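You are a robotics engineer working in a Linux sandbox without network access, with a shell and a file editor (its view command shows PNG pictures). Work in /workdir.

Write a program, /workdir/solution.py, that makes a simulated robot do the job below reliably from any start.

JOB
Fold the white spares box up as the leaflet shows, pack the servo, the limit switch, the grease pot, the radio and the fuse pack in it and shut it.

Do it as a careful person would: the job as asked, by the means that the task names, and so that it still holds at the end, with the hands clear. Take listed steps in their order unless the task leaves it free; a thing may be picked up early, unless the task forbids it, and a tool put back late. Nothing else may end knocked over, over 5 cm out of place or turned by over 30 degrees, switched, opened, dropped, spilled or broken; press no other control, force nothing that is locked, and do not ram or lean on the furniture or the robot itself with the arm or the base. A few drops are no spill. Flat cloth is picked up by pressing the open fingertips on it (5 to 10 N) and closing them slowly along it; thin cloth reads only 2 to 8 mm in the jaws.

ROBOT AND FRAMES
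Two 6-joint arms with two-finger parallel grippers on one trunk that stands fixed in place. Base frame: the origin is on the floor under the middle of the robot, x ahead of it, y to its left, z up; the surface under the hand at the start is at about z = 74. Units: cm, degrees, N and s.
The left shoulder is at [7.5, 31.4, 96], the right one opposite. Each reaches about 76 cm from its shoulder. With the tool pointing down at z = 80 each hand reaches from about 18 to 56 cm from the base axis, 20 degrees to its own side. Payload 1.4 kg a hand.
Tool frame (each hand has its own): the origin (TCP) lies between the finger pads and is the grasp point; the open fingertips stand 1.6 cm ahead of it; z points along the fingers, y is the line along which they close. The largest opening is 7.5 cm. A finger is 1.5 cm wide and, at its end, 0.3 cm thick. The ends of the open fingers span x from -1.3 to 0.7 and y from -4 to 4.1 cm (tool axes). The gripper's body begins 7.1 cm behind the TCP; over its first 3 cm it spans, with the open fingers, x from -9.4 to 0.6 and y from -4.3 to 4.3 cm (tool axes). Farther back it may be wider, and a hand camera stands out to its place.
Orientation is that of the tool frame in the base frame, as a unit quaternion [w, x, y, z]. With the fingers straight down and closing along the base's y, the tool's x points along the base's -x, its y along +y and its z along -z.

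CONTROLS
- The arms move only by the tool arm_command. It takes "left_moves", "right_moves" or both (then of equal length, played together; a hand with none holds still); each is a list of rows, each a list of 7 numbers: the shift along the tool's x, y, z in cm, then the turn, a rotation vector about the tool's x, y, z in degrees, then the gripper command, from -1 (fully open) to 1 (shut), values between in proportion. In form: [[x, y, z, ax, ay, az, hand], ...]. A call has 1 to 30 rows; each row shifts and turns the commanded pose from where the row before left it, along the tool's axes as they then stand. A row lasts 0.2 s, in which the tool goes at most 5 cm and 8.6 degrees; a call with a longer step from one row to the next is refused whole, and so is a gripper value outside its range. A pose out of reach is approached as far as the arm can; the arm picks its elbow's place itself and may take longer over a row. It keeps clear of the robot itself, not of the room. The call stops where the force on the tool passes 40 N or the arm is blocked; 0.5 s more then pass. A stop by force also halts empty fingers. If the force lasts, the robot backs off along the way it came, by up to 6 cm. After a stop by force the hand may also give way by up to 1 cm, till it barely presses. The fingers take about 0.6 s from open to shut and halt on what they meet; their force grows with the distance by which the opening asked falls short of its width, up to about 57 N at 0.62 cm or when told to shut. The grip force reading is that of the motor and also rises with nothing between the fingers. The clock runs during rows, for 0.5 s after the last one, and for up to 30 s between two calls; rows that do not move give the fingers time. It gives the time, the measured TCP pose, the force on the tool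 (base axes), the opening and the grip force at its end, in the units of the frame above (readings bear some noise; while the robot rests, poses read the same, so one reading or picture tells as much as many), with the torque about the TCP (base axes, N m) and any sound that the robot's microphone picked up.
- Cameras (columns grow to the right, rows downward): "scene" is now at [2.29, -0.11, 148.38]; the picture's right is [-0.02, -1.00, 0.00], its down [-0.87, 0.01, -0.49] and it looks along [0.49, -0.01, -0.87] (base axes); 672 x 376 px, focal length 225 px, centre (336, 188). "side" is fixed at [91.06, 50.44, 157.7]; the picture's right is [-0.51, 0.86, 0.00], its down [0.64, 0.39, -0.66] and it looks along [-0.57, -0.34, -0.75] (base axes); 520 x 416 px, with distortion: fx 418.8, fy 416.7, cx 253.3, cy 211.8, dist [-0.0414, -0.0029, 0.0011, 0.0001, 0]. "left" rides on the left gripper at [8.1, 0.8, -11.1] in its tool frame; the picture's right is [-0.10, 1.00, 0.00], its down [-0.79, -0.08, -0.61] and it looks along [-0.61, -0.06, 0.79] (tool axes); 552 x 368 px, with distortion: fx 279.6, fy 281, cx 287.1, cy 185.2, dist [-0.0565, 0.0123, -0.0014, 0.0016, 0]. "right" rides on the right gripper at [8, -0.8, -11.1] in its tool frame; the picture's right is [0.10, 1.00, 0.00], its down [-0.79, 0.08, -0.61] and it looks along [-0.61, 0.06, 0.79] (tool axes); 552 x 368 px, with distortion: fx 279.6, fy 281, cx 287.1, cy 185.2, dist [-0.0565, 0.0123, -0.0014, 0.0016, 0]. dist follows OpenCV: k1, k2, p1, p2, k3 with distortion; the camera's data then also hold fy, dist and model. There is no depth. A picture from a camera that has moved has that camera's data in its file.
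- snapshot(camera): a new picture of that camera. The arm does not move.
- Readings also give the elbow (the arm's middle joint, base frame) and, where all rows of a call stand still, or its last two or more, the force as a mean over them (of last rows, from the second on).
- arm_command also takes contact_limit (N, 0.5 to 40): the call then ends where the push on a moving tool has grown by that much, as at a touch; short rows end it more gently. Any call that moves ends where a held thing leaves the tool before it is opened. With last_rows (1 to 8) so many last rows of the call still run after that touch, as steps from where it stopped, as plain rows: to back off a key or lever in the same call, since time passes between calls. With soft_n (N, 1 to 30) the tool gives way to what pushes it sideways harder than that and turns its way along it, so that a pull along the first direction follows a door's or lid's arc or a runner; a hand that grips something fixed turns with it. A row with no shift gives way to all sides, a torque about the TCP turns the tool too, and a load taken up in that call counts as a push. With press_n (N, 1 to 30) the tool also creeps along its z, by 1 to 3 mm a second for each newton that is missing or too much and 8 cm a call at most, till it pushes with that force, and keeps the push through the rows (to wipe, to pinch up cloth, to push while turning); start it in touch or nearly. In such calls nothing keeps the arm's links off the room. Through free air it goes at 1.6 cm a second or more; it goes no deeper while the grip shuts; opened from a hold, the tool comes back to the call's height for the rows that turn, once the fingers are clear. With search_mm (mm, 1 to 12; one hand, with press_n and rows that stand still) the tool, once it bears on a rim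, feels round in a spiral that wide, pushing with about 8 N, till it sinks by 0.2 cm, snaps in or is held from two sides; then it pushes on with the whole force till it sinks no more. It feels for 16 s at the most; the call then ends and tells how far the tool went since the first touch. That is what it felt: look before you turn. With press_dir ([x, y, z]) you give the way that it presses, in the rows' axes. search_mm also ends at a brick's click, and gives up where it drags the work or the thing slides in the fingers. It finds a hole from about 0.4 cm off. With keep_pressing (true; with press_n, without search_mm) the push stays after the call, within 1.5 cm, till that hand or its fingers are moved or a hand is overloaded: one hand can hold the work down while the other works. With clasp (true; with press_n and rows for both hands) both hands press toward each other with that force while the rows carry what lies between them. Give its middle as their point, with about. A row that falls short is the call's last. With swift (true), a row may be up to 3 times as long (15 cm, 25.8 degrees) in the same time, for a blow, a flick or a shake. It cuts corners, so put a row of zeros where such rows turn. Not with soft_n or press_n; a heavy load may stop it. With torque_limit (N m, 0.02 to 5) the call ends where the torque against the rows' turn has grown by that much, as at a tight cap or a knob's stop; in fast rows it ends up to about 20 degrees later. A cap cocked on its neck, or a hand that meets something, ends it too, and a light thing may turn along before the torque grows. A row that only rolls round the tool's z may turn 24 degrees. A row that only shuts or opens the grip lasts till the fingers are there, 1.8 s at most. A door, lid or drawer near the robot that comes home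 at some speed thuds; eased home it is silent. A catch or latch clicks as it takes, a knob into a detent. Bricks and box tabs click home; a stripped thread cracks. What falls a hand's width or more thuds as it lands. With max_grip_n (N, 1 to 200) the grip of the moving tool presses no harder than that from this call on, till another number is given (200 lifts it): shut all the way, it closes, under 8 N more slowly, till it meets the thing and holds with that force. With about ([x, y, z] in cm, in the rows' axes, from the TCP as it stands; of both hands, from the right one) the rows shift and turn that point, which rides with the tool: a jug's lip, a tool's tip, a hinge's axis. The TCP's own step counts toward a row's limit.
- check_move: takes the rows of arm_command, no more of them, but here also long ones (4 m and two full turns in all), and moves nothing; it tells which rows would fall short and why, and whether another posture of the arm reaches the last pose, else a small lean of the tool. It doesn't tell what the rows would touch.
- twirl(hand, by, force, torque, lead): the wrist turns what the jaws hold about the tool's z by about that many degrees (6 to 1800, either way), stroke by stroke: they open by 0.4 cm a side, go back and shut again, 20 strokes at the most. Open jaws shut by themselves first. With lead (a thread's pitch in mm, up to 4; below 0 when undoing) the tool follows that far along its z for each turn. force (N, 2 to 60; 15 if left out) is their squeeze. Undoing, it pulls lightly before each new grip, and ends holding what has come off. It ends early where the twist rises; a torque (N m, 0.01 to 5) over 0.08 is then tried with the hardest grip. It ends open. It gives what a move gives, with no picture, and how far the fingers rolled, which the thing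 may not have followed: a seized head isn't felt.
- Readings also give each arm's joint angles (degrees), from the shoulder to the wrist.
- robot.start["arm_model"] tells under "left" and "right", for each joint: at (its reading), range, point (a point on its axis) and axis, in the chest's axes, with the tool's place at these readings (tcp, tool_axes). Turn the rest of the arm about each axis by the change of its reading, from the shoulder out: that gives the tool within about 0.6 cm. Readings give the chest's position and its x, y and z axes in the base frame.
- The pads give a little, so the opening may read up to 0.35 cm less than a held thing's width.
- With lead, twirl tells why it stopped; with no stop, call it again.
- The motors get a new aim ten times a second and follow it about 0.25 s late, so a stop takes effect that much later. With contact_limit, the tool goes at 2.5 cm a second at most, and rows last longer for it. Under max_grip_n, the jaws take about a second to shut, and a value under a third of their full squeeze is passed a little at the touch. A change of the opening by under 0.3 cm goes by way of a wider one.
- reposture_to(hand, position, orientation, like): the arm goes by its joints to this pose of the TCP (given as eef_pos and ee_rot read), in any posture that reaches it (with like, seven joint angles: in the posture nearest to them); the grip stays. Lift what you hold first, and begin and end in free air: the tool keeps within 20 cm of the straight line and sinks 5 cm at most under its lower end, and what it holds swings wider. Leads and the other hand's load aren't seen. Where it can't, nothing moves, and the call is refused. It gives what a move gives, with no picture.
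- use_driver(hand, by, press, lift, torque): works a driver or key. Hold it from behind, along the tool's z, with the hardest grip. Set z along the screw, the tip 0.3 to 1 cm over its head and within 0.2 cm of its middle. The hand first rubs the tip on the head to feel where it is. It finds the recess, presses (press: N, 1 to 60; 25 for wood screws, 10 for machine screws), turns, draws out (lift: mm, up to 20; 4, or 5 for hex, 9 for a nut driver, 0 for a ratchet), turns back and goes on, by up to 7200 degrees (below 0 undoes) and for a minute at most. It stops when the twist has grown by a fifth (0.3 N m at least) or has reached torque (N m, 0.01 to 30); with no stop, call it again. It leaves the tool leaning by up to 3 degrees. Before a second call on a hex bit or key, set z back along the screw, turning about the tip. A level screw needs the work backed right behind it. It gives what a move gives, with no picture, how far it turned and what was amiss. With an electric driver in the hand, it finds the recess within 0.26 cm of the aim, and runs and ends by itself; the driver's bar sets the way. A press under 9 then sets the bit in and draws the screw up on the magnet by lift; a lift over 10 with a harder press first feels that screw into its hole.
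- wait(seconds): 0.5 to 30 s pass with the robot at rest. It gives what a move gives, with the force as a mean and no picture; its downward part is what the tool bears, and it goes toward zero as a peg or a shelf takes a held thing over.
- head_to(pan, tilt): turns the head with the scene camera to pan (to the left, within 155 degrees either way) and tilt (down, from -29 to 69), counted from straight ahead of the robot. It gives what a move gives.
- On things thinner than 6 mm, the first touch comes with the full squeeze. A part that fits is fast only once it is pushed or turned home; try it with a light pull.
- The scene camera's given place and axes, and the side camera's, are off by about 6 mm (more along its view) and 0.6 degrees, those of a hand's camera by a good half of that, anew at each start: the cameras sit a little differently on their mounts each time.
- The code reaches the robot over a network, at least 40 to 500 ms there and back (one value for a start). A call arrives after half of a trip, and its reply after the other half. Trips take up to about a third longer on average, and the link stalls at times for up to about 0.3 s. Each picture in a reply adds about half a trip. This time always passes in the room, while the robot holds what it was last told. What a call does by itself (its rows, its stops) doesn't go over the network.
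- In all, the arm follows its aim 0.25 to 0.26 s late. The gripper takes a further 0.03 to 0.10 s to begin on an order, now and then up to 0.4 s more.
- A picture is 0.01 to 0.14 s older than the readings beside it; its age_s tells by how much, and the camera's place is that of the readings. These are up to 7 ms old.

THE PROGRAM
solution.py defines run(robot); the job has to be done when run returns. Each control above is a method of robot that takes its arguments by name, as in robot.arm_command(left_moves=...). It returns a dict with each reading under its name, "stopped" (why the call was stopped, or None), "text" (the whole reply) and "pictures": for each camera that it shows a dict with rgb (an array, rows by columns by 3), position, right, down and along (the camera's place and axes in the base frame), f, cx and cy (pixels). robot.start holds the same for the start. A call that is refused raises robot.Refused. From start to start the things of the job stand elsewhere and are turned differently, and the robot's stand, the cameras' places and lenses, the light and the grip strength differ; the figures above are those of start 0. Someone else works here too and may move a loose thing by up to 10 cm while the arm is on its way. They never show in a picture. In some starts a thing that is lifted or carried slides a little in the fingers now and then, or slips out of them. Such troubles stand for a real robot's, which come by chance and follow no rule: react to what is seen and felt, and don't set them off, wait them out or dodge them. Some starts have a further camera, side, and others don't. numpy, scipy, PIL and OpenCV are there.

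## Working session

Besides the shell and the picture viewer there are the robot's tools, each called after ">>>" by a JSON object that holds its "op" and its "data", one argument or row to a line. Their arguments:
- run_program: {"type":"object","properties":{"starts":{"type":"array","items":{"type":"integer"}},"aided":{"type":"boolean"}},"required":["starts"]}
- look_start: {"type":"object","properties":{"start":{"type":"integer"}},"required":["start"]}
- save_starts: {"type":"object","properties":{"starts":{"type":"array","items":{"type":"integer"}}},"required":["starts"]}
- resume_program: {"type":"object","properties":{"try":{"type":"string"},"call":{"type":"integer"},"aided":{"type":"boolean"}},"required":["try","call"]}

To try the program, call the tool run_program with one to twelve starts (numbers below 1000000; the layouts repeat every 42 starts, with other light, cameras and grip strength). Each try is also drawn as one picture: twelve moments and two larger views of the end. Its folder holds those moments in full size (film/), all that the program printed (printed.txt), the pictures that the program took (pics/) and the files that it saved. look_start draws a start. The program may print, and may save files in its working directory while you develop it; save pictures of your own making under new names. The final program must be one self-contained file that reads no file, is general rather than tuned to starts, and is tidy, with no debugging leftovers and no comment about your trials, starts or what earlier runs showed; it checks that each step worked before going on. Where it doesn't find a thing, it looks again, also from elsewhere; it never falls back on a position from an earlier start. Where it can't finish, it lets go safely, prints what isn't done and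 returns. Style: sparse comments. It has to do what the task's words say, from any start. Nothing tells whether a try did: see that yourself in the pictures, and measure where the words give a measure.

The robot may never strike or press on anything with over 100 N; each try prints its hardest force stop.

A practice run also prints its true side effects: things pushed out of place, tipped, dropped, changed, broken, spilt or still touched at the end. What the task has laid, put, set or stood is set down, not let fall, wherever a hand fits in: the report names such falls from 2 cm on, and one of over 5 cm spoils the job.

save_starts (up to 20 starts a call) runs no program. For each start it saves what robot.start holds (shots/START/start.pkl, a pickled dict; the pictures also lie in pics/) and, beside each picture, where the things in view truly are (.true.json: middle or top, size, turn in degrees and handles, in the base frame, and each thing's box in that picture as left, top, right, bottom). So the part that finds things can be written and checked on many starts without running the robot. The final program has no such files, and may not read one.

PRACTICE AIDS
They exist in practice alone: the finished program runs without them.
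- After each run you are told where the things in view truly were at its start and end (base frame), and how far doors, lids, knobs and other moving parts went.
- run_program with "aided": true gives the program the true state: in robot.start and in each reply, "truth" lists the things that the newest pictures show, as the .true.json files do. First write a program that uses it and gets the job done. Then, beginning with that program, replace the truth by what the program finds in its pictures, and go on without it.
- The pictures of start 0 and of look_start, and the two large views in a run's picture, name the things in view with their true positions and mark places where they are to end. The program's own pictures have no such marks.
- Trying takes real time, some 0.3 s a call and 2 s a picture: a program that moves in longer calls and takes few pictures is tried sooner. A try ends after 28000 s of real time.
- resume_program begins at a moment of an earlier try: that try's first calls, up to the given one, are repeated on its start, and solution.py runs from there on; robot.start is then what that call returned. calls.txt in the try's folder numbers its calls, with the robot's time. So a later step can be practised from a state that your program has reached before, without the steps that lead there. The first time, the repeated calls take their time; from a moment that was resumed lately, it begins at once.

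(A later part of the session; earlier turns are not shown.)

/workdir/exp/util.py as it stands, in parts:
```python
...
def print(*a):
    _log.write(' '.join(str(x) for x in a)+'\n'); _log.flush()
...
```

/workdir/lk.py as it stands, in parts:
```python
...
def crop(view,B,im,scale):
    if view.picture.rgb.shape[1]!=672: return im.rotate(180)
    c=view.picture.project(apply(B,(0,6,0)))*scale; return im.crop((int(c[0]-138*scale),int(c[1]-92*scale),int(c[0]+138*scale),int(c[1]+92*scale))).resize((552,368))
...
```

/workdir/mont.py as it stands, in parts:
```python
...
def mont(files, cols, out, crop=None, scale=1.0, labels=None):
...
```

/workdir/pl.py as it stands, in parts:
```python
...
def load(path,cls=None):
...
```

```bash
cd /workdir && cat src/bench.py src/plan.py src/folds.py
```

```text
class Bench(Rig):
    """The robot together with what it knows of the box."""

    def __init__(self, robot):
        super().__init__(robot)
        self.B = None
        self.angles = {name: 0.0 for name in HINGES}
        self.edge = 0.0

    def rest_pose(self, arm):
        return hand_pose(np.eye(4), (25, 48 * arm.side, TABLE + 23), arm.side, twist=115 * arm.side)

    def park(self, *arms):
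        self.travel({arm: self.rest_pose(arm) for arm in arms or self.arms}, 16, OPEN)

    def find_blank(self):
        for pan, tilt in ((0, 57), (15, 50), (-15, 64)):
            self.take(self.robot.head_to(pan=pan, tilt=tilt))
            view = View(self.picture(), (0.6, 0.6))
            fit = max((Fit([view], B, {}, slide=3, reaches=(5, 3, 2)) for B in blank_guesses(view.picture)),
                      key=lambda f: f.merit)
            if fit.share() > 0.6:
                return fit.B
        raise Trouble('the flat box was not found')

    def survey(self):
        """Finds the blank and calibrates both arms and the head's camera on it."""
        self.park()
        B = self.find_blank()
        sightings, tips = [], []
        for arm in self.arms:
            pictures = []
            for goal in survey_poses(arm, B, 7):
                self.travel({arm: goal}, 5)
                pictures.append(self.picture(arm))
                seen = sight_blank(pictures[-1], B)
                if seen:
                    sightings.append((arm, arm.q, pictures[-1].given, *seen))
            if sum(s[0] is arm for s in sightings) < 4:
                raise Trouble('the hand cameras did not make out the blank')
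            mount = inv(arm.read) @ pictures[-1].given
            pixels = sight_tips(pictures, mount, arm.width)
            if pixels is not None:
                tips.append((arm, pictures[0], mount, arm.width, pixels))
            self.park(arm)
        self.B = calibrate(self.arms, sightings, tips, B)
        view = View(self.picture(), (0.7, 0.7))
        fit = Fit([view], self.B, {}, slide=0.01, reaches=(7, 5, 3, 2))
        self.scene_error = inv(view.picture.given) @ fit.cameras[0]
        self.edge = table_edge(self.picture(), self.B)

    def interpret(self, views, changed, slide):
        """Lays the box on the views: first its pose, by the panels that haven't moved, then the hinges that have."""
        moved = {n for name in changed for n in family(name)}
        among = [n for n in NAMES if n not in moved]
        angles = dict(self.angles)
        guesses = [self.B] + slid_poses(views if slide < 3 else views[-1:], self.B, angles, slide, 3 * slide + 2, among)
        if slide >= 3:
            guesses += [slid_poses(views, B, angles, 1.2, 4, among)[0] for B in guesses[1:]]
        fit = max((Fit(views, B, angles, slide=1.5, reaches=(6, 3), among=among) for B in guesses), key=lambda f: f.merit)
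        doubts = {n: 8 if n in changed else 2.5 for n in angles if n in changed or angles[n] > 2}
        options = likely_angles(views, fit.B, angles, changed) if changed else [angles]
        return max((Fit(views, fit.B, a, doubts, slide=0.5, reaches=(5, 3, 3)) for a in options), key=lambda f: f.worth(changed))

    def make_out(self, views, changed, slide):
        fit = self.interpret(views, changed, slide)
        if fit.share() < 0.7:
            fit = max(fit, self.interpret(views, changed, 7), key=lambda f: f.merit - 5 * apart(f.B, self.B)[0])
        return fit

    def look(self, *arms, changed=None, slide=1.5):
        """Updates the box's pose and angles. changed gives the range in which each moved hinge may now stand."""
        changed = changed or {}
        views = [View(self.picture(arm), (0.25, 0.12)) for arm in arms] + [View(self.picture(), (0.12, 0.2))]
        self.seen(views, changed, slide)
        fit = self.make_out(views, changed, slide)
        if fit.share() < 0.42:
            raise Trouble('the box was not made out')
        self.B, self.angles = planar(*fit.B[:2, 3], yaw_of(fit.B), TABLE), fit.angles
        return fit


class Way:
    """One way to do a step: the hand's key poses in the box frame, what it costs and how it is carried out."""

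    def __init__(self, cost, poses, width, touches=(), bears=None, **details):
        self.cost, self.poses, self.width, self.touches, self.bears = cost, np.array(poses), width, touches, bears
        self.arm = self.only = None
        self.fixed = slice(None)
        self.__dict__.update(details)

    def clearance(self, angles):
        """How near the hand comes to the table and to the panels that it isn't meant to touch."""
        cloud, finger = hand_cloud(self.width)
        P = spread(self.poses[self.fixed], cloud)
        least = P[:, ~finger, 2].min()
        for name, T, hull in zip(NAMES, panel_poses(angles), HULLS):
            if T[2, 2] < 0.995 or apply(T, vec(*hull[0], 0))[2] > 1:
                Q = apply(inv(T), P[:, ~finger] if name in self.touches else P)
                out = np.maximum(np.r_[hull.min(0), 0] - Q, Q - np.r_[hull.max(0), CARD])
                least = min(least, np.linalg.norm(np.maximum(out, 0), axis=-1).min())
        return least


def footprint(angles):
    """Points along the outlines of all panels, in the box frame."""
    T = panel_poses(angles)[RIM_PANEL[::3]]
    return np.einsum('nij,nj->ni', T[:, :3, :3], RIM_PLACE[::3]) + T[:, :3, 3]


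def standing_walls(angles):
    return [name for name in ('side+', 'side-') if angles[name] > 50] + ['front'] * int(angles['roll'] > 165)


class Planner(Bench):
    """Chooses among the ways to do a step, and shifts the box where none is in reach."""

    def __init__(self, robot):
        super().__init__(robot)
        self.loose = {}
        self.bounds = None

    def claim_space(self):
        """The box may be moved within the span of the blank and the parts, but no farther from the robot."""
        P = apply(self.B, footprint({}))
        ys = np.r_[P[:, 1], [p[1] for p in self.loose.values()]]
        self.bounds = (vec(15, ys.min() - 1), vec(P[:, 0].max() + 1.5, ys.max() + 1))

    def part_gap(self, P):
        """How far each set of points stays from the loose parts."""
        gap = np.full(P.shape[:-2], 9.0)
        for place in self.loose.values():
            across = np.linalg.norm(P[..., :2] - place[:2], axis=-1) - 3.5
            gap = np.minimum(gap, np.maximum(across, P[..., 2] - TABLE - 2.6).min(-1))
        return gap

    def costs(self, ways, boxes, margin):
        """The cost of each way with each arm at each pose of the box; infinite where it can't be done."""
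        table = np.full((len(boxes), len(ways), 2), np.inf)
        for j, way in enumerate(ways):
            poses = boxes[:, None] @ way.poses
            fine = self.part_gap(spread(poses, hand_points(way.width))).min(1) > 0.6
            if way.bears is not None:
                fine &= spread(boxes, way.bears[None])[:, 0, 0] > self.edge + margin / 2
            for k, arm in enumerate(self.arms):
                if way.only in (None, arm):
                    room = arm.room(poses, way.width).min(1)
                    table[:, j, k] = np.where(fine & (room > margin), way.cost + 0.3 * np.maximum(12 - room, 0), np.inf)
        return table

    def places(self):
        """Poses to which the box can be slid, nearest first, with the cost of going there."""
        turns = np.arange(-42, 43, 6) if standing_walls(self.angles) else [0]
        steps = np.array(list(itertools.product(np.arange(-14, 9, 2), np.arange(-18, 19, 3), turns)))
        cost = np.linalg.norm(steps * vec(1, 0.8, 0.35), axis=1)
        x, y, yaw = self.B[0, 3], self.B[1, 3], yaw_of(self.B)
        rim = footprint(self.angles)
        weight = rim.mean(0)[None]
        start = self.part_gap(apply(self.B, rim))
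        for i in np.argsort(cost)[1:]:
            path = np.array([planar(*(vec(x, y, yaw) + s * steps[i]), TABLE) for s in (0.25, 0.5, 0.75, 1)])
            P = spread(path, rim)
            if (P[-1, :, :2] > self.bounds[0]).all() and (P[-1, :, :2] < self.bounds[1]).all() \
                    and min(path[-1, 0, 3], spread(path[-1], weight)[0, 0]) > self.edge + 8:
                yield path[-1], cost[i] + 8 * max(0, min(start, 1) - self.part_gap(P).min())

    def better_place(self, steps):
        best, least = None, np.inf
        places = self.places()
        while True:
            batch = list(itertools.islice(places, 60))
            if not batch or min(cost for _, cost in batch) > least:
                return best
            boxes = np.array([B for B, _ in batch])
            total = sum(self.costs(ways, boxes, 6).min((1, 2)) for ways in steps) + [cost for _, cost in batch]
            if total.min() < least:
                best, least = boxes[total.argmin()], total.min()

    def best(self, ways):
        """The best of the ways with the box where it is, or None."""
        table = self.costs(ways, self.B[None], 3)[0]
        if not np.isfinite(table).any():
            return None
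        j, k = np.unravel_index(table.argmin(), table.shape)
        ways[j].arm = self.arms[k]
        return ways[j]

    def choose(self, *steps, later=()):
        """The best way for each step. If the box has to move for them, it is put where the later steps can be done too."""
        steps, later = ([[w for w in step if w.clearance(self.angles) > 0.7] for step in s] for s in (steps, later))
        for _ in range(5 if all(steps) else 0):
            best = [self.best(ways) for ways in steps]
            if all(best) and self.B[0, 3] > self.edge + 6:
                return best if len(best) > 1 else best[0]
            goal = self.better_place(steps + [step for step in later if step]) if later else None
            goal = self.better_place(steps) if goal is None else goal
            if goal is None:
                break
            self.slide_box(goal)
        raise Trouble('no way was found to reach the box')


LEVEL = -2.5  # the roll that puts one fingertip on the card and the other on the table
SPOTS = {'side': (-6, 0, 6), 'wing': (-2, 0, 2), 'flap': (-4, 0, 4), 'roll': (-2, 0, 2), 'fron': (-3, 0, 3)}


def crease_frames(name, angles):
    """Hinge frames at the places along a flap where a hand may work."""
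    return [hinge_frame(name, angles) @ shift(0, y + {'wing+': 1.2, 'wing-': -1.2}.get(name, 0), 0) for y in SPOTS[name[:4]]]


def about_crease(H, degrees):
    """The turn that folds the panel of this hinge frame on by so many degrees."""
    return turn_about(apply(H, (0, 0, CARD / 2)), -H[:3, 1] * degrees)


def jaw_pose(frame, inner, outer, y, side, pitch):
    """The pose and opening that put the two fingertips at these (x, z) of a frame."""
    (a, b), (c, d) = inner, outer
    return hand_pose(frame, ((a + c) / 2, y, (b + d) / 2), side, bearing(d - b, c - a), pitch), float(np.hypot(c - a, d - b))


def rolled(way, anchor, roll, width):
    """The hand's pose in the box frame with one fingertip on the card, anchor cm inside the crease."""
    return hand_pose(way.H, (-anchor, 0, CARD), way.side, roll, way.pitch, at=TIP - vec(0, way.side * width / 2, 0))


def tip_loads(way, outer):
    """The push of each fingertip, when the one outside the flap bears this share."""
    return vec(1 - outer, outer)[::way.side] * 26


def sweeping_ways(name, angles):
    """One fingertip bears on the card inside a flap, while the hand rolls about it and the other one lifts the flap."""
    length, angle = panel_length(name), np.clip(angles[name], 0, 90)
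    outer = length * cos(angle) + 0.4 + 0.7 * sin(angle)
    anchor = 1.25 if name == 'roll' else min(7.4 - outer, length + 1.3)
    tops = (43,) if name == 'roll' else (29,) if angle < 8 else (42, 33) if angle < 50 else (35,)
    ways = []
    for H, side, pitch, top in itertools.product(crease_frames(name, angles), (1, -1), (-12, 0, 12, 24), tops):
        way = Way(abs(pitch) / (5 if angle < 8 else 12) + (tops[0] - top) / 4, [], 6.0, family(name), apply(H, (-anchor, 0, 0)),
                  H=H, side=side, pitch=pitch, top=top, anchor=anchor, span=anchor + outer, length=length, angle=angle)
        start = rolled(way, anchor, 0, way.span)
        way.poses = np.array([shift(0, 0, length * sin(angle) + 2) @ start, start, rolled(way, anchor, top / 2, way.span - 1),
                              rolled(way, anchor, top, 4)])
        ways.append(way)
    return ways


def ear_ways(name, angles, most):
    H, angle = hinge_frame(name, angles), angles[name]
    up, out = H[:3, 1] * np.sign(H[2, 1]), H[:3, 0] * cos(angle) + H[:3, 2] * sin(angle)
    F = pose(np.array([np.cross(out, up), out, up]).T, apply(H, (0, 0, CARD / 2)))
    ways = []
    for side, pitch in itertools.product((1, -1), (-15, 0, 12, 24, 33)):
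        grip = hand_pose(F, (0, 3.2, 0.5), side, 0, pitch)
        poses = [grip, shift(0, 0, 3) @ grip] + [about_crease(H, t - angle) @ grip for t in np.linspace(angle, most, 6)]
        ways.append(Way(abs(pitch) / 12, poses, 2.5, [name, PANELS[name][0]], H=H))
    return ways


def drawing_ways(angles, move):
    """The hand takes a wall that stands, or else bears on the floor with both fingertips."""
    ways = []
    for name in standing_walls(angles):
        for H, side, pitch in itertools.product(crease_frames(name, angles), (1, -1), (-12, 0, 12, 24, 33)):
            T = about_crease(H, angles[name] - 90) @ hand_pose(H, (0, 0, 2.8), side, 0, pitch)
            lifted = [shift(0, 0, 3) @ T, move @ shift(0, 0, 4.5) @ T]
            ways.append(Way(abs(pitch) / 12, [T, move @ T] + lifted, 3.0, family(name), fixed=[0, 2]))
    for u, v, twist, pitch in itertools.product((-4, 0, 4), (1, 5), range(0, 360, 30), (0, 15, 28)) if not ways else ():
        T = hand_pose(np.eye(4), (u, v, CARD), 1, 0, pitch, twist)
        ways.append(Way(pitch / 12 + abs(u) / 4, [T, move @ T, shift(0, 0, 3) @ T], 7.5, fixed=[0, 2]))
    return ways


def holding_ways(arm, end='front'):
    """Shut jaws bear on the floor, leaning away from that end of the box."""
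    H = hinge_frame(end)
    ways = []
    for x, y, side, pitch in itertools.product((-14, -15.5), (-3, 0, 3), (1, -1), (0, 14, 26)):
        T = hand_pose(H, (x, y, CARD), side, 26, pitch)
        ways.append(Way(pitch / 12 + abs(y) / 6 + (x + 16) / 2, [T, shift(0, 0, 7) @ T], 0.0, only=arm, bears=T[:3, 3]))
    return ways


def carried(grip, front, lean):
    """Where a hand that holds the upright roll-over goes, to raise the front wall and lean the roll-over inward."""
    inner = NAMES.index('inner')
    return panel_poses({'front': front, 'roll': 90 + lean - front})[inner] @ inv(panel_poses({'roll': 90})[inner]) @ grip


def lifting_ways(arm, angles):
    ways = []
    for H, side, pitch in itertools.product(crease_frames('roll', {}), (1, -1), (-12, 0, 12, 24)):
        poses = [hand_pose(H, tip, side, 0, pitch) for tip in ((2.5, 0, 0.4), (2.5, 0, 3.5), (0, 0, 2.7))]
        poses += [shift(0, 0, up) @ carried(poses[2], front, 0) for front, up in ((50, 0), (100, 0), (100, 4))]
        ways.append(Way(abs(pitch) / 12, poses, 3.0, family('front'), H[:3, 3], only=arm, H=H, side=side, pitch=pitch))
    return ways


def tucking_tips():
    """The (x, z) of the fingertip that folds the roll-over down, and of the one that backs the front wall."""
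    tips = [((8, 6.9), (9, 6.9)), ((0, 6.9), (6, 3)), ((-2.9, 6.8), (2.8, 2.7)), ((-3.2, 6.5), (0.9, 3.3))]
    for a in range(79, 172, 7):
        x, z = -0.2 - 3.3 * sin(a), 5.4 + 3.3 * cos(a)
        tips.append(((x, z), (0.6 if a < 120 else 0.35, np.clip(z - 0.5, 2.2, 3.2))))
    return tips + [((-0.95, 2.7), (0.2, 2.7))]


def tucking_ways(arm):
    """The jaws fold the roll-over down near one end; then the hand leans along the wall and its body bears on the top."""
    H = hinge_frame('front')
    ways = []
    for side, pitch in itertools.product((1, -1), (-24, -12, 0, 12, 24)):
        path = [jaw_pose(H, *tips, 4.5 * side, side, pitch) for tips in tucking_tips()]
        seat = hand_pose(H, (-0.35, 4.5 * side, 3.3), side, 0, -30)
        poses = [path[k][0] for k in (0, 1, 2, 3, 8, -1)] + [seat, shift(0, 0, 3) @ path[0][0], shift(0, 0, 5) @ seat]
        ways.append(Way(abs(pitch) / 12, poses, 4.2, NAMES, only=arm, path=path, seat=seat))
    return ways


class Folder(Planner):
    def height(self):
        """A height over the table that clears the box and the parts."""
        return max(4.0, 2 + footprint(self.angles)[:, 2].max())

    def approach(self, arm, goal, above, width, **options):
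        """Brings a hand down to the goal from above, after taking the other one out of the way."""
        other = self.other(arm)
        if apart(other.goal, self.rest_pose(other))[0] > 5 and not other.busy:
            self.park(other)
        self.travel({arm: shift(0, 0, above) @ goal}, self.height(), width)
        self.go(arm, goal, speed=4, **options)
        self.settle(arm)

    def lift_off(self, arm, cm):
        """Takes the load off a hand that bears down, and raises it."""
        rows = self.track(arm, [shift(0, 0, 0.02 * arm.load.sum()) @ arm.goal], 10, rest=2, load=(0, 0))
        arm.load = np.zeros(2)
        self.play({arm: rows + self.track(arm, [shift(0, 0, cm + 0.5) @ arm.goal], 10)[1:]}, max_grip_n=200)

    def slide_box(self, goal):
        """Draws the box over the table, as far toward the goal as one hand reaches."""
        for share in (1, 0.6, 0.3):
            end = blend(self.B, goal, share)
            ways = drawing_ways(self.angles, inv(self.B) @ end)
            way = self.best([w for w in ways if w.clearance(self.angles) > 0.7])
            if way:
                break
        else:
            raise Trouble('the box could not be moved')
        arm, start = way.arm, self.B @ way.poses[0]
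        if way.touches:
            self.approach(arm, start, 3, 3.0)
            self.jaws(arm, 0, rest=4, max_grip_n=200)
        else:
            self.approach(arm, shift(0, 0, 0.4) @ start, 1.5, OPEN)
            self.press(arm, (4, 4), 0.4)
        touch, move = arm.now, end @ inv(self.B)
        self.go(arm, move @ arm.goal, speed=5)
        miss = (move @ touch - arm.now)[:3, 3]
        self.go(arm, shift(miss[0], miss[1], 0) @ arm.goal, speed=3)
        moved = arm.now @ inv(touch) @ self.B
        self.B = planar(*moved[:2, 3], yaw_of(moved), TABLE)
        if way.touches:
            self.let_go(arm)
        else:
            arm.goal = shift(*(arm.now[:2, 3] - arm.goal[:2, 3]), 0) @ arm.goal
            self.lift_off(arm, 5)
        self.look(arm, slide=2.5)

    def set_down(self, way):
        """Puts the fingertips on either side of a flap's edge and bears down. Tells whether that went well."""
        arm, flat = way.arm, way.angle < 8
        start = self.B @ rolled(way, way.anchor, LEVEL, way.span)
        self.approach(arm, shift(0, 0, 0.45) @ start, way.length * sin(way.angle) + 1.2, way.span)
        if flat:
            self.press(arm, (4.5, 4.5), 0.45)
            self.go(arm, (arm.goal @ shift(0, -0.55 * way.side, 0), way.span - 1.2), rest=3, max_grip_n=20)
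            way.anchor = np.clip(arm.width - way.length * cos(way.angle), way.anchor - 0.7, way.anchor)
        stopped = self.press(arm, tip_loads(way, 0.4 * flat), 0.45 * (not flat))
        way.sunk = way.level = (self.B @ rolled(way, way.anchor, LEVEL, arm.width) - arm.goal)[2, 3]
        way.origin = 0.0
        way.origin = self.inside(way) - way.anchor
        return not stopped

    def inside(self, way):
        """How far inside the crease the inner fingertip stands."""
        return -apply(inv(self.B @ way.H) @ way.arm.now, TIP - vec(0, way.side * way.arm.width / 2, 0))[0] - way.origin

    def roll_to(self, way, roll, width, jaws=None, pull=0.3, **options):
        """Rolls the hand about its inner fingertip, and keeps that one's push up."""
        way.sunk += 0.7 * self.sinking(way.arm)
        way.roll = roll
        goal = shift(0, 0, -way.sunk) @ self.B @ rolled(way, way.anchor + pull, roll, width)
        options.setdefault('load', tip_loads(way, 0))
        return self.go(way.arm, goal, speed=2.5, width=jaws or width, **options)

    def prise(self, way):
        """Rolls the hand while its jaws pinch the edge of a flap that lies flat."""
        arm = way.arm
        jaws = arm.width - 1.2
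        stopped = self.roll_to(way, LEVEL, arm.width - 0.1, jaws, 0, load=arm.load, rest=2, max_grip_n=14)
        for roll in np.linspace(LEVEL, way.top, int(way.top / 6) + 2)[1:]:
            if stopped or arm.squeeze < 1.5:
                break
            stopped = self.roll_to(way, roll, arm.width, jaws, 0.1, max_grip_n=14 if roll < 19 else 11)
        return not stopped

    def roll_up(self, way, most):
        """Rolls the hand while its jaws press on a raised flap's edge; lays the flap over once the edge has slid up the pad."""
        arm = way.arm
        for roll in np.linspace(LEVEL, way.top, 5):
            steep = np.degrees(np.arcsin(min(sin(way.angle) + way.anchor / way.length * sin(roll - LEVEL), sin(79))))
            width = way.anchor * cos(roll) + way.length * cos(steep)
            jaws = max(width - 1.2, way.anchor * cos(roll) + 0.85)
            if self.roll_to(way, roll, width, jaws if roll == LEVEL or jaws < arm.opening - 0.32 else arm.opening,
                            rest=4 * (roll == LEVEL), max_grip_n=12 if steep > 52 else 8.5):
                return False
        inside = self.inside(way)
        if arm.width - inside * cos(roll) > way.length * cos(64) or inside < 2.6:
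            return True
        radius = min(0.75 * way.length, inside * sin(way.top))
        for angle in np.arange(roll + 85, most + 12, 12).clip(0, most):
            turned = about_crease(np.eye(4), angle)
            tip, edge = (apply(turned, (r, 0, z))[[0, 2]] + (inside, -CARD) for r, z in ((radius, 0), (way.length, CARD)))
            if edge @ tip < 0:
                break
            if self.roll_to(way, bearing(tip[1], tip[0]), np.linalg.norm(tip), pull=0.8, max_grip_n=30):
                return False
        return True

    def sweep(self, way, most):
        """Works a flap up as far as one placing of the hand allows, and keeps it there so that the fold sets."""
        arm = way.arm
        if self.set_down(way) and (self.prise(way) if way.angle < 8 else self.roll_up(way, most)):
            self.take(self.robot.wait(seconds=5))
            span = min(way.anchor + way.length + 0.3, OPEN)
            steps = ((way.roll, arm.width + 0.5, way.sunk - 0.1), (way.roll / 2, span, way.level - 0.15), (4, span, way.level - 0.3))
            self.go(arm, *[(shift(0, 0, -sunk) @ self.B @ rolled(way, way.anchor, r, w), w) for r, w, sunk in steps],
                    speed=7, load=arm.load / 2)
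        else:
            self.jaws(arm, min(arm.width + 2, OPEN), max_grip_n=200)
        self.lift_off(arm, way.length + 1)

    def stand_up(self, way, length, angle, rise=0.0):
        """Takes a half raised flap between the jaws, which set it upright as they shut."""
        arm, H = way.arm, self.B @ way.H
        depth = min(length * sin(angle) - 0.25, 2.4)
        low = length * sin(angle) + CARD / 2 - depth
        ends = length * cos(angle), low * cos(angle) / sin(angle)
        outer = max(ends) + (0.7 if angle < 45 else 1.3)
        inner = min(ends) - 1.3 if angle > 30 else -0.5
        self.approach(arm, hand_pose(H, ((outer + inner) / 2, 0, low), way.side, 0, way.pitch), depth + 1, outer - inner)
        self.jaws(arm, 0, rest=3, max_grip_n=9)
        tips = [((length - depth / sin(a) / 2) * cos(a), 0, (length + rise) * sin(a) + CARD / 2 - depth)
                for a in np.linspace(angle, 90, 5)[1:]]
        self.go(arm, *[hand_pose(H, tip, way.side, 0, way.pitch) for tip in tips], speed=2.5, max_grip_n=22)
        self.jaws(arm, 0, rest=2, max_grip_n=200)
        return arm.squeeze > 10 and 0.1 < arm.width < 0.4

    def bend(self, arm, H, start, most, end, dwell):
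        """Turns the held flap about its crease to most, lets the fold set, comes back to end and lets go."""
        H, held = self.B @ H, arm.goal

        def arc(a, b):
            return [about_crease(H, t - start) @ held for t in np.linspace(a, b, int(abs(b - a) / 7) + 2)[1:]]

        self.go(arm, *arc(start, most), speed=7)
        if dwell:
            self.take(self.robot.wait(seconds=dwell))
        self.go(arm, *arc(most, end), speed=7)
        self.let_go(arm)

    def fold_ear(self, name, most, dwell, later=()):
        way = self.choose(ear_ways(name, self.angles, most), later=later)
        self.approach(way.arm, self.B @ way.poses[0], 3, 3.0)
        self.jaws(way.arm, 0, rest=4, max_grip_n=200)
        self.bend(way.arm, way.H, self.angles[name], most, 0.58 * most, dwell)
        return self.look(way.arm, changed={name: (-10, 120)}, slide=2.5)

    def raise_flap(self, name, most, enough):
        """Folds up a flap that lies on the table, till it rests at enough degrees."""
        for _ in range(8):
            if self.angles[name] >= enough:
                return
            way = self.choose(sweeping_ways(name, self.angles), later=[sweeping_ways(name, {**self.angles, name: 75})])
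            self.sweep(way, most)
            self.look(way.arm, changed={name: (0, 105)})
        raise Trouble(f'the {name} did not fold up')

    def prise_roll(self, later=()):
        way = self.choose(sweeping_ways('roll', self.angles), later=later)
        self.sweep(way, 0)
        self.look(way.arm, changed={'roll': (0, 50)})

    def let_go(self, arm, width=2.5, rise=4.5):
        self.jaws(arm, width, rest=2)
        self.go(arm, shift(0, 0, rise) @ arm.goal)

    def front_arm(self):
        return self.arms[int(self.B[1, 1] > 0)]

    def hold_down(self, way, force=14):
        self.approach(way.arm, shift(0, 0, 0.4) @ self.B @ way.poses[0], 1.5, 0.0)
        self.press(way.arm, (force / 2, force / 2), 0.4)
        way.arm.busy = True

    def release(self, arm):
        self.lift_off(arm, 7)
        arm.busy = False

    def lift_front(self, way):
        """Sets the roll-over upright and draws the front wall up by it."""
        arm = way.arm
        if self.stand_up(way, panel_length('roll'), self.angles['roll'], 0.5):
            grip = inv(self.B) @ arm.goal
            for part in ((0, 25, 50), (50, 75, 100)):
                self.go(arm, *[self.B @ carried(grip, a, 0) for a in np.linspace(part[0], part[-1], 6)[1:]], speed=5)
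            self.take(self.robot.wait(seconds=4))
        self.let_go(arm, 4.0, 4)
        self.look(arm, changed={'front': (0, 80), 'roll': (0, 80)})

    def tuck_roll(self, way):
        """Folds the roll-over down over the ears and presses its tabs into their slots. Tells whether they clicked."""
        arm, path = way.arm, [(self.B @ T, width) for T, width in way.path]
        self.heard = ''
        self.approach(arm, path[0][0], 2, path[0][1])
        self.go(arm, *path[1:4], speed=4, max_grip_n=200)
        self.settle(arm)
        for goal in path[4:]:
            self.go(arm, goal, speed=3)
            for _ in range(4):
                if max(arm.force[2], arm.squeeze) < 19:
                    break
                self.take(self.robot.wait(seconds=3))
        self.go(arm, (self.B @ way.seat, 1.2), speed=5)
        self.settle(arm)
        self.jaws(arm, 0, rest=6, max_grip_n=10)
        down = [float(x) for x in -arm.read[2, :3]]
        for _ in range(3):
            clicked = 'click' in self.heard
            self.go(arm, rest=24, press_n=30, press_dir=down)
            arm.start_afresh()
            if clicked:
                break
        self.let_go(arm, 3.0, 7)
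        if 'click' in self.heard:
            self.angles.update({'front': 90, 'roll': 180, 'side+': 89, 'side-': 89, 'front ear+': 90, 'front ear-': 90})
        return 'click' in self.heard
```

```bash
cd /workdir && python3 -c "
from mont import mont
import glob
fs=sorted(glob.glob('runs/061_start13/pics/*side.png'))
import cv2
ims=[cv2.imread(f)[120:330,130:400] for f in fs[:12]]
mont(ims,4,'v/a.png',[f[-12:] for f in fs[:12]],1.4)
" ; cat mont.py; cat show; cat lg; cat b2
```

```text
import sys
from PIL import Image, ImageDraw
def mont(files, cols, out, crop=None, scale=1.0, labels=None):
    ims=[]
    for i,f in enumerate(files):
        im=Image.open(f).convert('RGB') if isinstance(f,str) else f
        if crop: im=im.crop(crop)
        if scale!=1: im=im.resize((int(im.width*scale),int(im.height*scale)),Image.LANCZOS)
        d=ImageDraw.Draw(im); d.text((3,3),labels[i] if labels else (f[-22:] if isinstance(f,str) else ''),fill=(255,255,0))
        ims.append(im)
    w=max(i.width for i in ims);h=max(i.height for i in ims)
    rows=(len(ims)+cols-1)//cols
    M=Image.new('RGB',(w*cols,h*rows))
    for i,im in enumerate(ims): M.paste(im,((i%cols)*w,(i//cols)*h))
    M.save(out)
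#!/usr/bin/env python3
import sys,glob,os
sys.path.insert(0,'/workdir')
from mont import *
d=sorted(glob.glob('/workdir/runs/*'),key=lambda x:int(os.path.basename(x).split('_')[0]))[-1]
a=sys.argv[1:]
if a and a[0].startswith('runs'): d='/workdir/'+a.pop(0)
print(d)
if os.path.exists(d+'/log.txt') and '-q' not in a: print(open(d+'/log.txt').read())
p=open(d+'/printed.txt').read()
if p.strip() and '-q' not in a: print(p[-1500:])
f=[x for x in sorted(glob.glob(d+'/pics/*.png')) if '/000_' not in x]
a=[x for x in a if x!='-q']
if a: f=eval('f'+a[0])
if f: mont([Image.open(x).rotate(0 if 'side' in x or 'scene' in x else 180) for x in f],3 if len(f)<=9 else 4,'/workdir/v/a.png',labels=[x[-14:] for x in f],scale=0.9 if len(f)<=9 else 0.7)
#!/bin/bash
# latest log without the box-body angles
d=${1:-$(ls -d /workdir/runs/* | sort | tail -1)}; echo $d
sed -E 's/(front|roll|side[+-]|(front|back) ear[+-])=[-0-9]+\/[-0-9]+\?? //g' $d/log.txt | cut -c1-${W:-330}; grep -A30 Traceback $d/printed.txt | tail -12
#!/bin/bash
cd /workdir; ./b src/{base,model,track,scene,motion,calib,bench,plan,folds}.py $(ls src/lid.py src/items.py src/job.py 2>/dev/null) exp/h.py "$@"Traceback (most recent call last):
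  File "<string>", line 7, in <module>
    mont(ims,4,'v/a.png',[f[-12:] for f in fs[:12]],1.4)
    ~~~~^^^^^^^^^^^^^^^^^^^^^^^^^^^^^^^^^^^^^^^^^^^^^^^^
  File "/workdir/mont.py", line 7, in mont
    if crop: im=im.crop(crop)
                ^^^^^^^
AttributeError: 'numpy.ndarray' object has no attribute 'crop'
```

```bash
cd /workdir && python3 -c "
from mont import mont
import glob
fs=sorted(glob.glob('runs/061_start13/pics/*side.png'))
mont(fs[:12],4,'v/a.png',crop=(130,110,400,330),scale=1.4,labels=[f[-12:] for f in fs[:12]])
"
```

```text
(no output)
```

View /workdir/v/a.png

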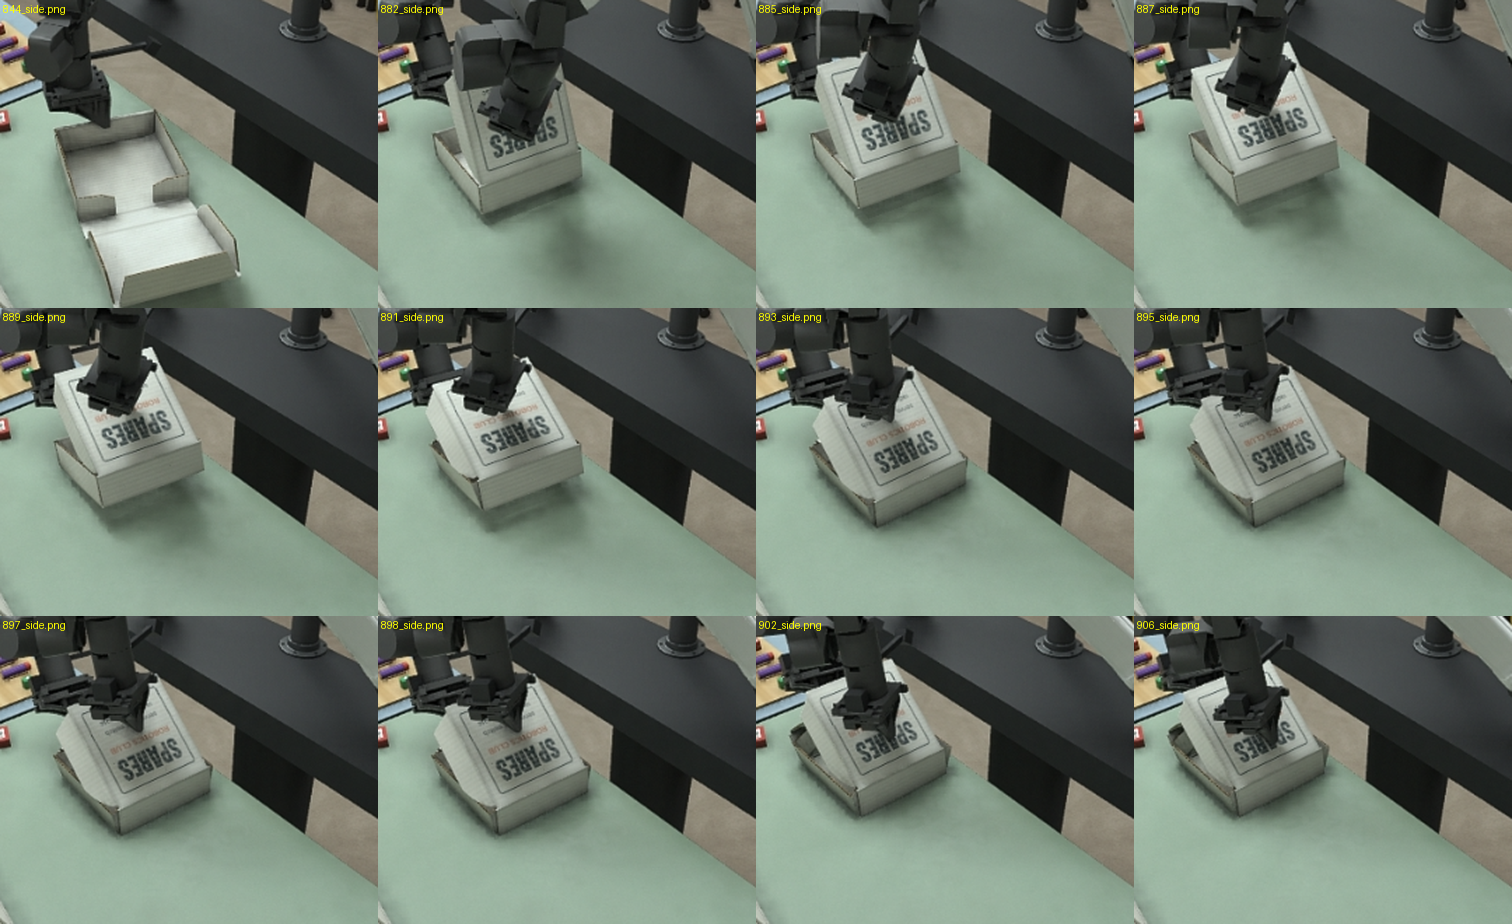

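```bash
cd /workdir && python3 -c "
from mont import mont
fs=[f'shots/{s}/pics/000_scene.png' for s in (0,7,13,22,33,39)]
import os
print(os.listdir('shots/0'),os.listdir('shots/0/pics'))
mont(fs,2,'v/a.png',scale=1.15)
import json
d=json.load(open('shots/0/pics/000_scene.true.json'))
for t in (d if isinstance(d,list) else d['things']): print(json.dumps(t)[:420])
"; cat src/scene.py
```

```text
['start.pkl', 'pics'] ['000_scene.png', '000_left.json', '000_left.png', '000_side.true.json', '000_scene.json', '000_scene.true.json', '000_right.true.json', '000_right.png', '000_left.true.json', '000_side.json', '000_right.json', '000_side.png']
{"name": "white spares box", "centre": [38.1, 9.9, 74.1], "size": [17.3, 18.3, 0.3], "yaw": 18.0, "tilt": 0, "foot_top_z": [74.0, 74.3], "box": [279, 177, 340, 232]}
{"name": "servo", "centre": [26.2, -19.6, 75.0], "size": [5.4, 4.1, 2.0], "yaw": 72.0, "tilt": 0, "foot_top_z": [74.0, 76.0], "box": [386, 225, 403, 240]}
{"name": "white spares box inside", "top": [38.1, 10.1, 74.3], "size": [14.6, 14.6], "yaw": 18.0}
{"name": "limit switch", "centre": [40.3, -20.5, 74.9], "size": [4.2, 3.5, 1.8], "yaw": 91.0, "tilt": 0, "foot_top_z": [74.0, 75.8], "box": [385, 190, 398, 201]}
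{"name": "grease pot", "centre": [49.9, -22.8, 75.2], "size": [4.2, 4.2, 2.4], "yaw": -59.0, "tilt": 0, "foot_top_z": [74.0, 76.4], "box": [389, 167, 401, 179]}
{"name": "radio", "centre": [55.7, 29.5, 75.0], "size": [6.6, 3.4, 2.0], "yaw": -58.0, "tilt": 0, "foot_top_z": [74.0, 76.0], "box": [252, 157, 269, 170]}
{"name": "fuse pack", "centre": [47.1, 51.4, 75.1], "size": [5.4, 3.6, 2.2], "yaw": 119.0, "tilt": 0, "foot_top_z": [74.0, 76.2], "box": [191, 174, 210, 189]}
{"name": "battery cell", "centre": [33.5, -42.5, 75.7], "size": [1.8, 6.4, 1.8], "yaw": -90.0, "tilt": 0, "foot_top_z": [74.8, 76.6], "box": [452, 202, 463, 221]}
{"name": "white spares box lid flap", "centre": [27.8, 41.7, 74.1], "handles": [[27.4, 42.9, 74.1]], "moves": "turns", "axis": [0.95, 0.31, 0.0], "pivot": [28.4, 39.7, 74.1], "now": 0.0, "shut_open": [90.0, 0.0], "box": [207, 210, 222, 251]}
{"name": "battery cell", "centre": [33.5, -48.0, 75.7], "size": [1.8, 6.4, 1.8], "yaw": -90.0, "tilt": 0, "foot_top_z": [74.8, 76.6], "box": [468, 202, 479, 220]}
{"name": "line sensor", "centre": [34.0, -36.5, 75.8], "size": [1.5, 2.1, 2.0], "yaw": -90.0, "tilt": 0, "foot_top_z": [74.8, 76.8], "box": [436, 206, 444, 214]}
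{"name": "gear motor", "centre": [33.0, -54.5, 75.9], "size": [2.1, 5.5, 2.2], "yaw": -90.0, "tilt": 0, "foot_top_z": [74.8, 77.0], "box": [485, 203, 500, 221]}
{"name": "parts board", "centre": [38.5, -46.5, 75.0], "size": [26.0, 22.0, 2.1], "yaw": -90.0, "tilt": 0, "foot_top_z": [74.0, 76.1], "box": [421, 174, 510, 229]}
{"name": "long spacer", "centre": [45.0, -44.8, 76.3], "size": [1.2, 1.2, 3.0], "yaw": -90.0, "tilt": 0, "foot_top_z": [74.8, 77.8]}
{"name": "long spacer", "centre": [45.0, -40.6, 76.3], "size": [1.2, 1.2, 3.0], "yaw": -90.0, "tilt": 0, "foot_top_z": [74.8, 77.8]}
{"name": "long spacer", "centre": [45.0, -49.0, 76.3], "size": [1.2, 1.2, 3.0], "yaw": -90.0, "tilt": 0, "foot_top_z": [74.8, 77.8]}


XS, YS = np.arange(5, 90, 0.5), np.arange(-70, 80, 0.5)


def blank_mask(B, xs, ys, angles=None):
    """The box's footprint on a grid."""
    mask = np.zeros((len(xs), len(ys)), np.uint8)
    for name, T in zip(NAMES, panel_poses(angles or {})):
        P = apply(B @ T, [(*p, 0) for p in PANELS[name][3]])
        corners = np.c_[(P[:, 1] - ys[0]) / (ys[1] - ys[0]), (P[:, 0] - xs[0]) / (xs[1] - xs[0])]
        cv2.fillPoly(mask, [np.rint(8 * corners).astype(np.int32)], 1, shift=3)
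    return mask


def blank_guesses(picture, count=4):
    """The likeliest poses of the flat blank in a picture of the whole table."""
    image, seen = picture.from_above(XS, YS, TABLE + CARD)
    pale = image.min(2)
    white = np.percentile(pale[30:110, 80:220], 92)
    signs = np.where(seen & (pale > 0.33 * white), np.clip((pale / white - 0.8) * 8, -1, 1), 0).astype(np.float32)
    span = np.arange(-40, 40.1, 0.5)
    signs = np.pad(signs, len(span) // 2)
    found = []
    for yaw in range(-180, 180, 4):
        inside = blank_mask(planar(0, 0, yaw), span, span)
        border = cv2.dilate(inside, np.ones((11, 11))) - inside
        core = cv2.erode(inside, np.ones((11, 11)))
        kernel = (inside - 0.7 * core - border).astype(np.float32)
        merit = cv2.matchTemplate(signs, kernel, cv2.TM_CCORR)
        i, j = np.unravel_index(merit.argmax(), merit.shape)
        found.append((merit[i, j], XS[i], YS[j], yaw))
    guesses = []
    for _, x, y, yaw in sorted(found, reverse=True):
        B = planar(x, y, yaw, TABLE)
        if all(apart(B, other)[0] > 4 or apart(B, other)[1] > 10 for other in guesses):
            guesses.append(B)
    return guesses[:count]


def table_edge(picture, B):
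    """How far ahead of the robot the table begins."""
    image, seen = picture.from_above(XS, YS, TABLE)
    blank = blank_mask(B, XS, YS)
    ring = cv2.dilate(blank, np.ones((17, 17))) > cv2.dilate(blank, np.ones((7, 7)))
    colour = np.median(image[ring & seen & (XS > B[0, 3] - 5)[:, None]], axis=0)
    level = image.sum(2) / colour.sum()
    tint = np.abs(image / (image.sum(2, keepdims=True) + 1) - colour / colour.sum()).max(2)
    table = (tint < 0.025) & (level > 0.65) & (level < 1.25)
    usable = seen & (cv2.dilate(blank, np.ones((5, 5))) == 0) & (np.abs(YS - B[1, 3]) < 35)
    share = (table & usable).sum(1) / np.maximum(usable.sum(1), 1)
    rise = [share[i:i + 6].mean() - share[i - 6:i].mean() if 6 <= i and XS[i] < B[0, 3] else -1 for i in range(len(XS))]
    return float(XS[np.argmax(rise)])
```

View /workdir/v/a.png

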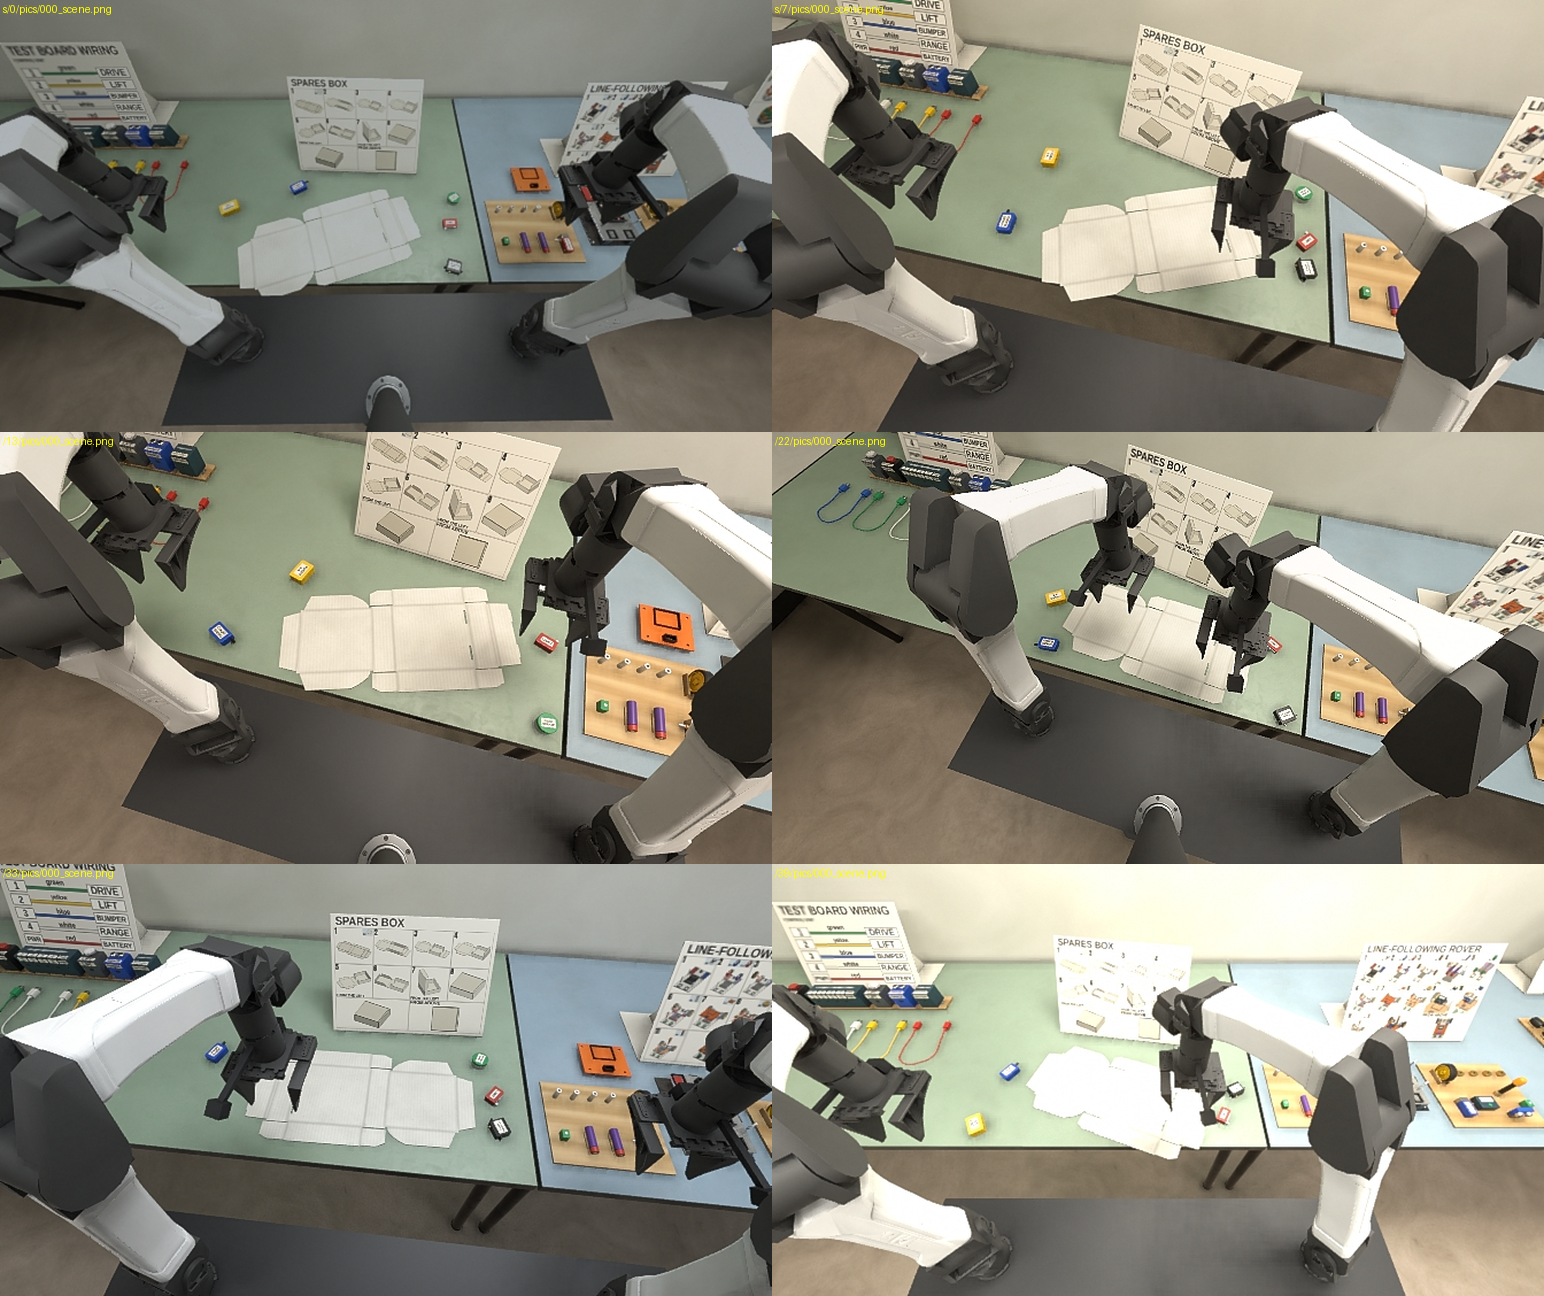

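```bash
cd /workdir && cat > it0.py <<'E'
import json,glob,numpy as np
from PIL import Image
from mont import mont
IT=['servo','limit switch','grease pot','radio','fuse pack']
c={n:[] for n in IT}; pos={n:[] for n in IT}
for s in range(42):
    for cam in ('left','right','scene'):
        d=json.load(open(f'shots/{s}/pics/000_{cam}.true.json')); d=d if isinstance(d,list) else d['things']
        for t in d:
            if t['name'] in IT and 'box' in t:
                l,tp,r,b=t['box']
                if cam!='scene' and l>5 and tp>5 and r<545 and b<360: c[t['name']].append(((r-l)*(b-tp),s,cam,t['box']))
                pos[t['name']].append((s,*t['centre'][:2],t['yaw']))
ims=[];lab=[]
for n in IT:
    for a,s,cam,(l,t,r,b) in sorted(c[n],reverse=True)[:7]:
        x,y=(l+r)//2,(t+b)//2
        ims.append(Image.open(f'shots/{s}/pics/000_{cam}.png').crop((x-40,y-40,x+40,y+40))); lab.append(f'{s} {cam}')
    while len(ims)%7: ims.append(Image.new('RGB',(80,80))); lab.append('')
mont(ims,7,'v/a.png',scale=2.6,labels=lab)
for n in IT:
    P=np.array(sorted(set(pos[n]))); side=-1 if n in IT[:3] else 1
    r=np.hypot(P[:,1]-7.5,P[:,2]-31.4*side)
    print(n,len(set(P[:,0])),'x',P[:,1].min(),P[:,1].max(),'y',P[:,2].min(),P[:,2].max(),'r',np.sort(r).round()[[0,1,2,-6,-5,-4,-3,-2,-1]], P[np.argsort(r)[-3:],0])
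E
python3 it0.py
```

```text
servo 42 x 25.3 72.7 y -38.1 -8.1 r [19. 20. 21. 55. 58. 60. 61. 65. 67.] [23. 34. 11.]
limit switch 42 x 25.2 74.2 y -39.9 -12.5 r [18. 19. 24. 55. 56. 58. 62. 64. 68.] [27. 31.  9.]
grease pot 41 x 27.3 73.3 y -39.6 -7.2 r [21. 22. 34. 56. 57. 57. 58. 62. 68.] [33. 11. 39.]
radio 42 x 26.3 72.8 y 24.6 61.8 r [19. 21. 22. 51. 52. 56. 56. 57. 65.] [33. 27.  6.]
fuse pack 40 x 27.1 66.1 y 23.8 56.4 r [20. 23. 25. 52. 55. 57. 57. 60. 61.] [11. 35.  4.]
```

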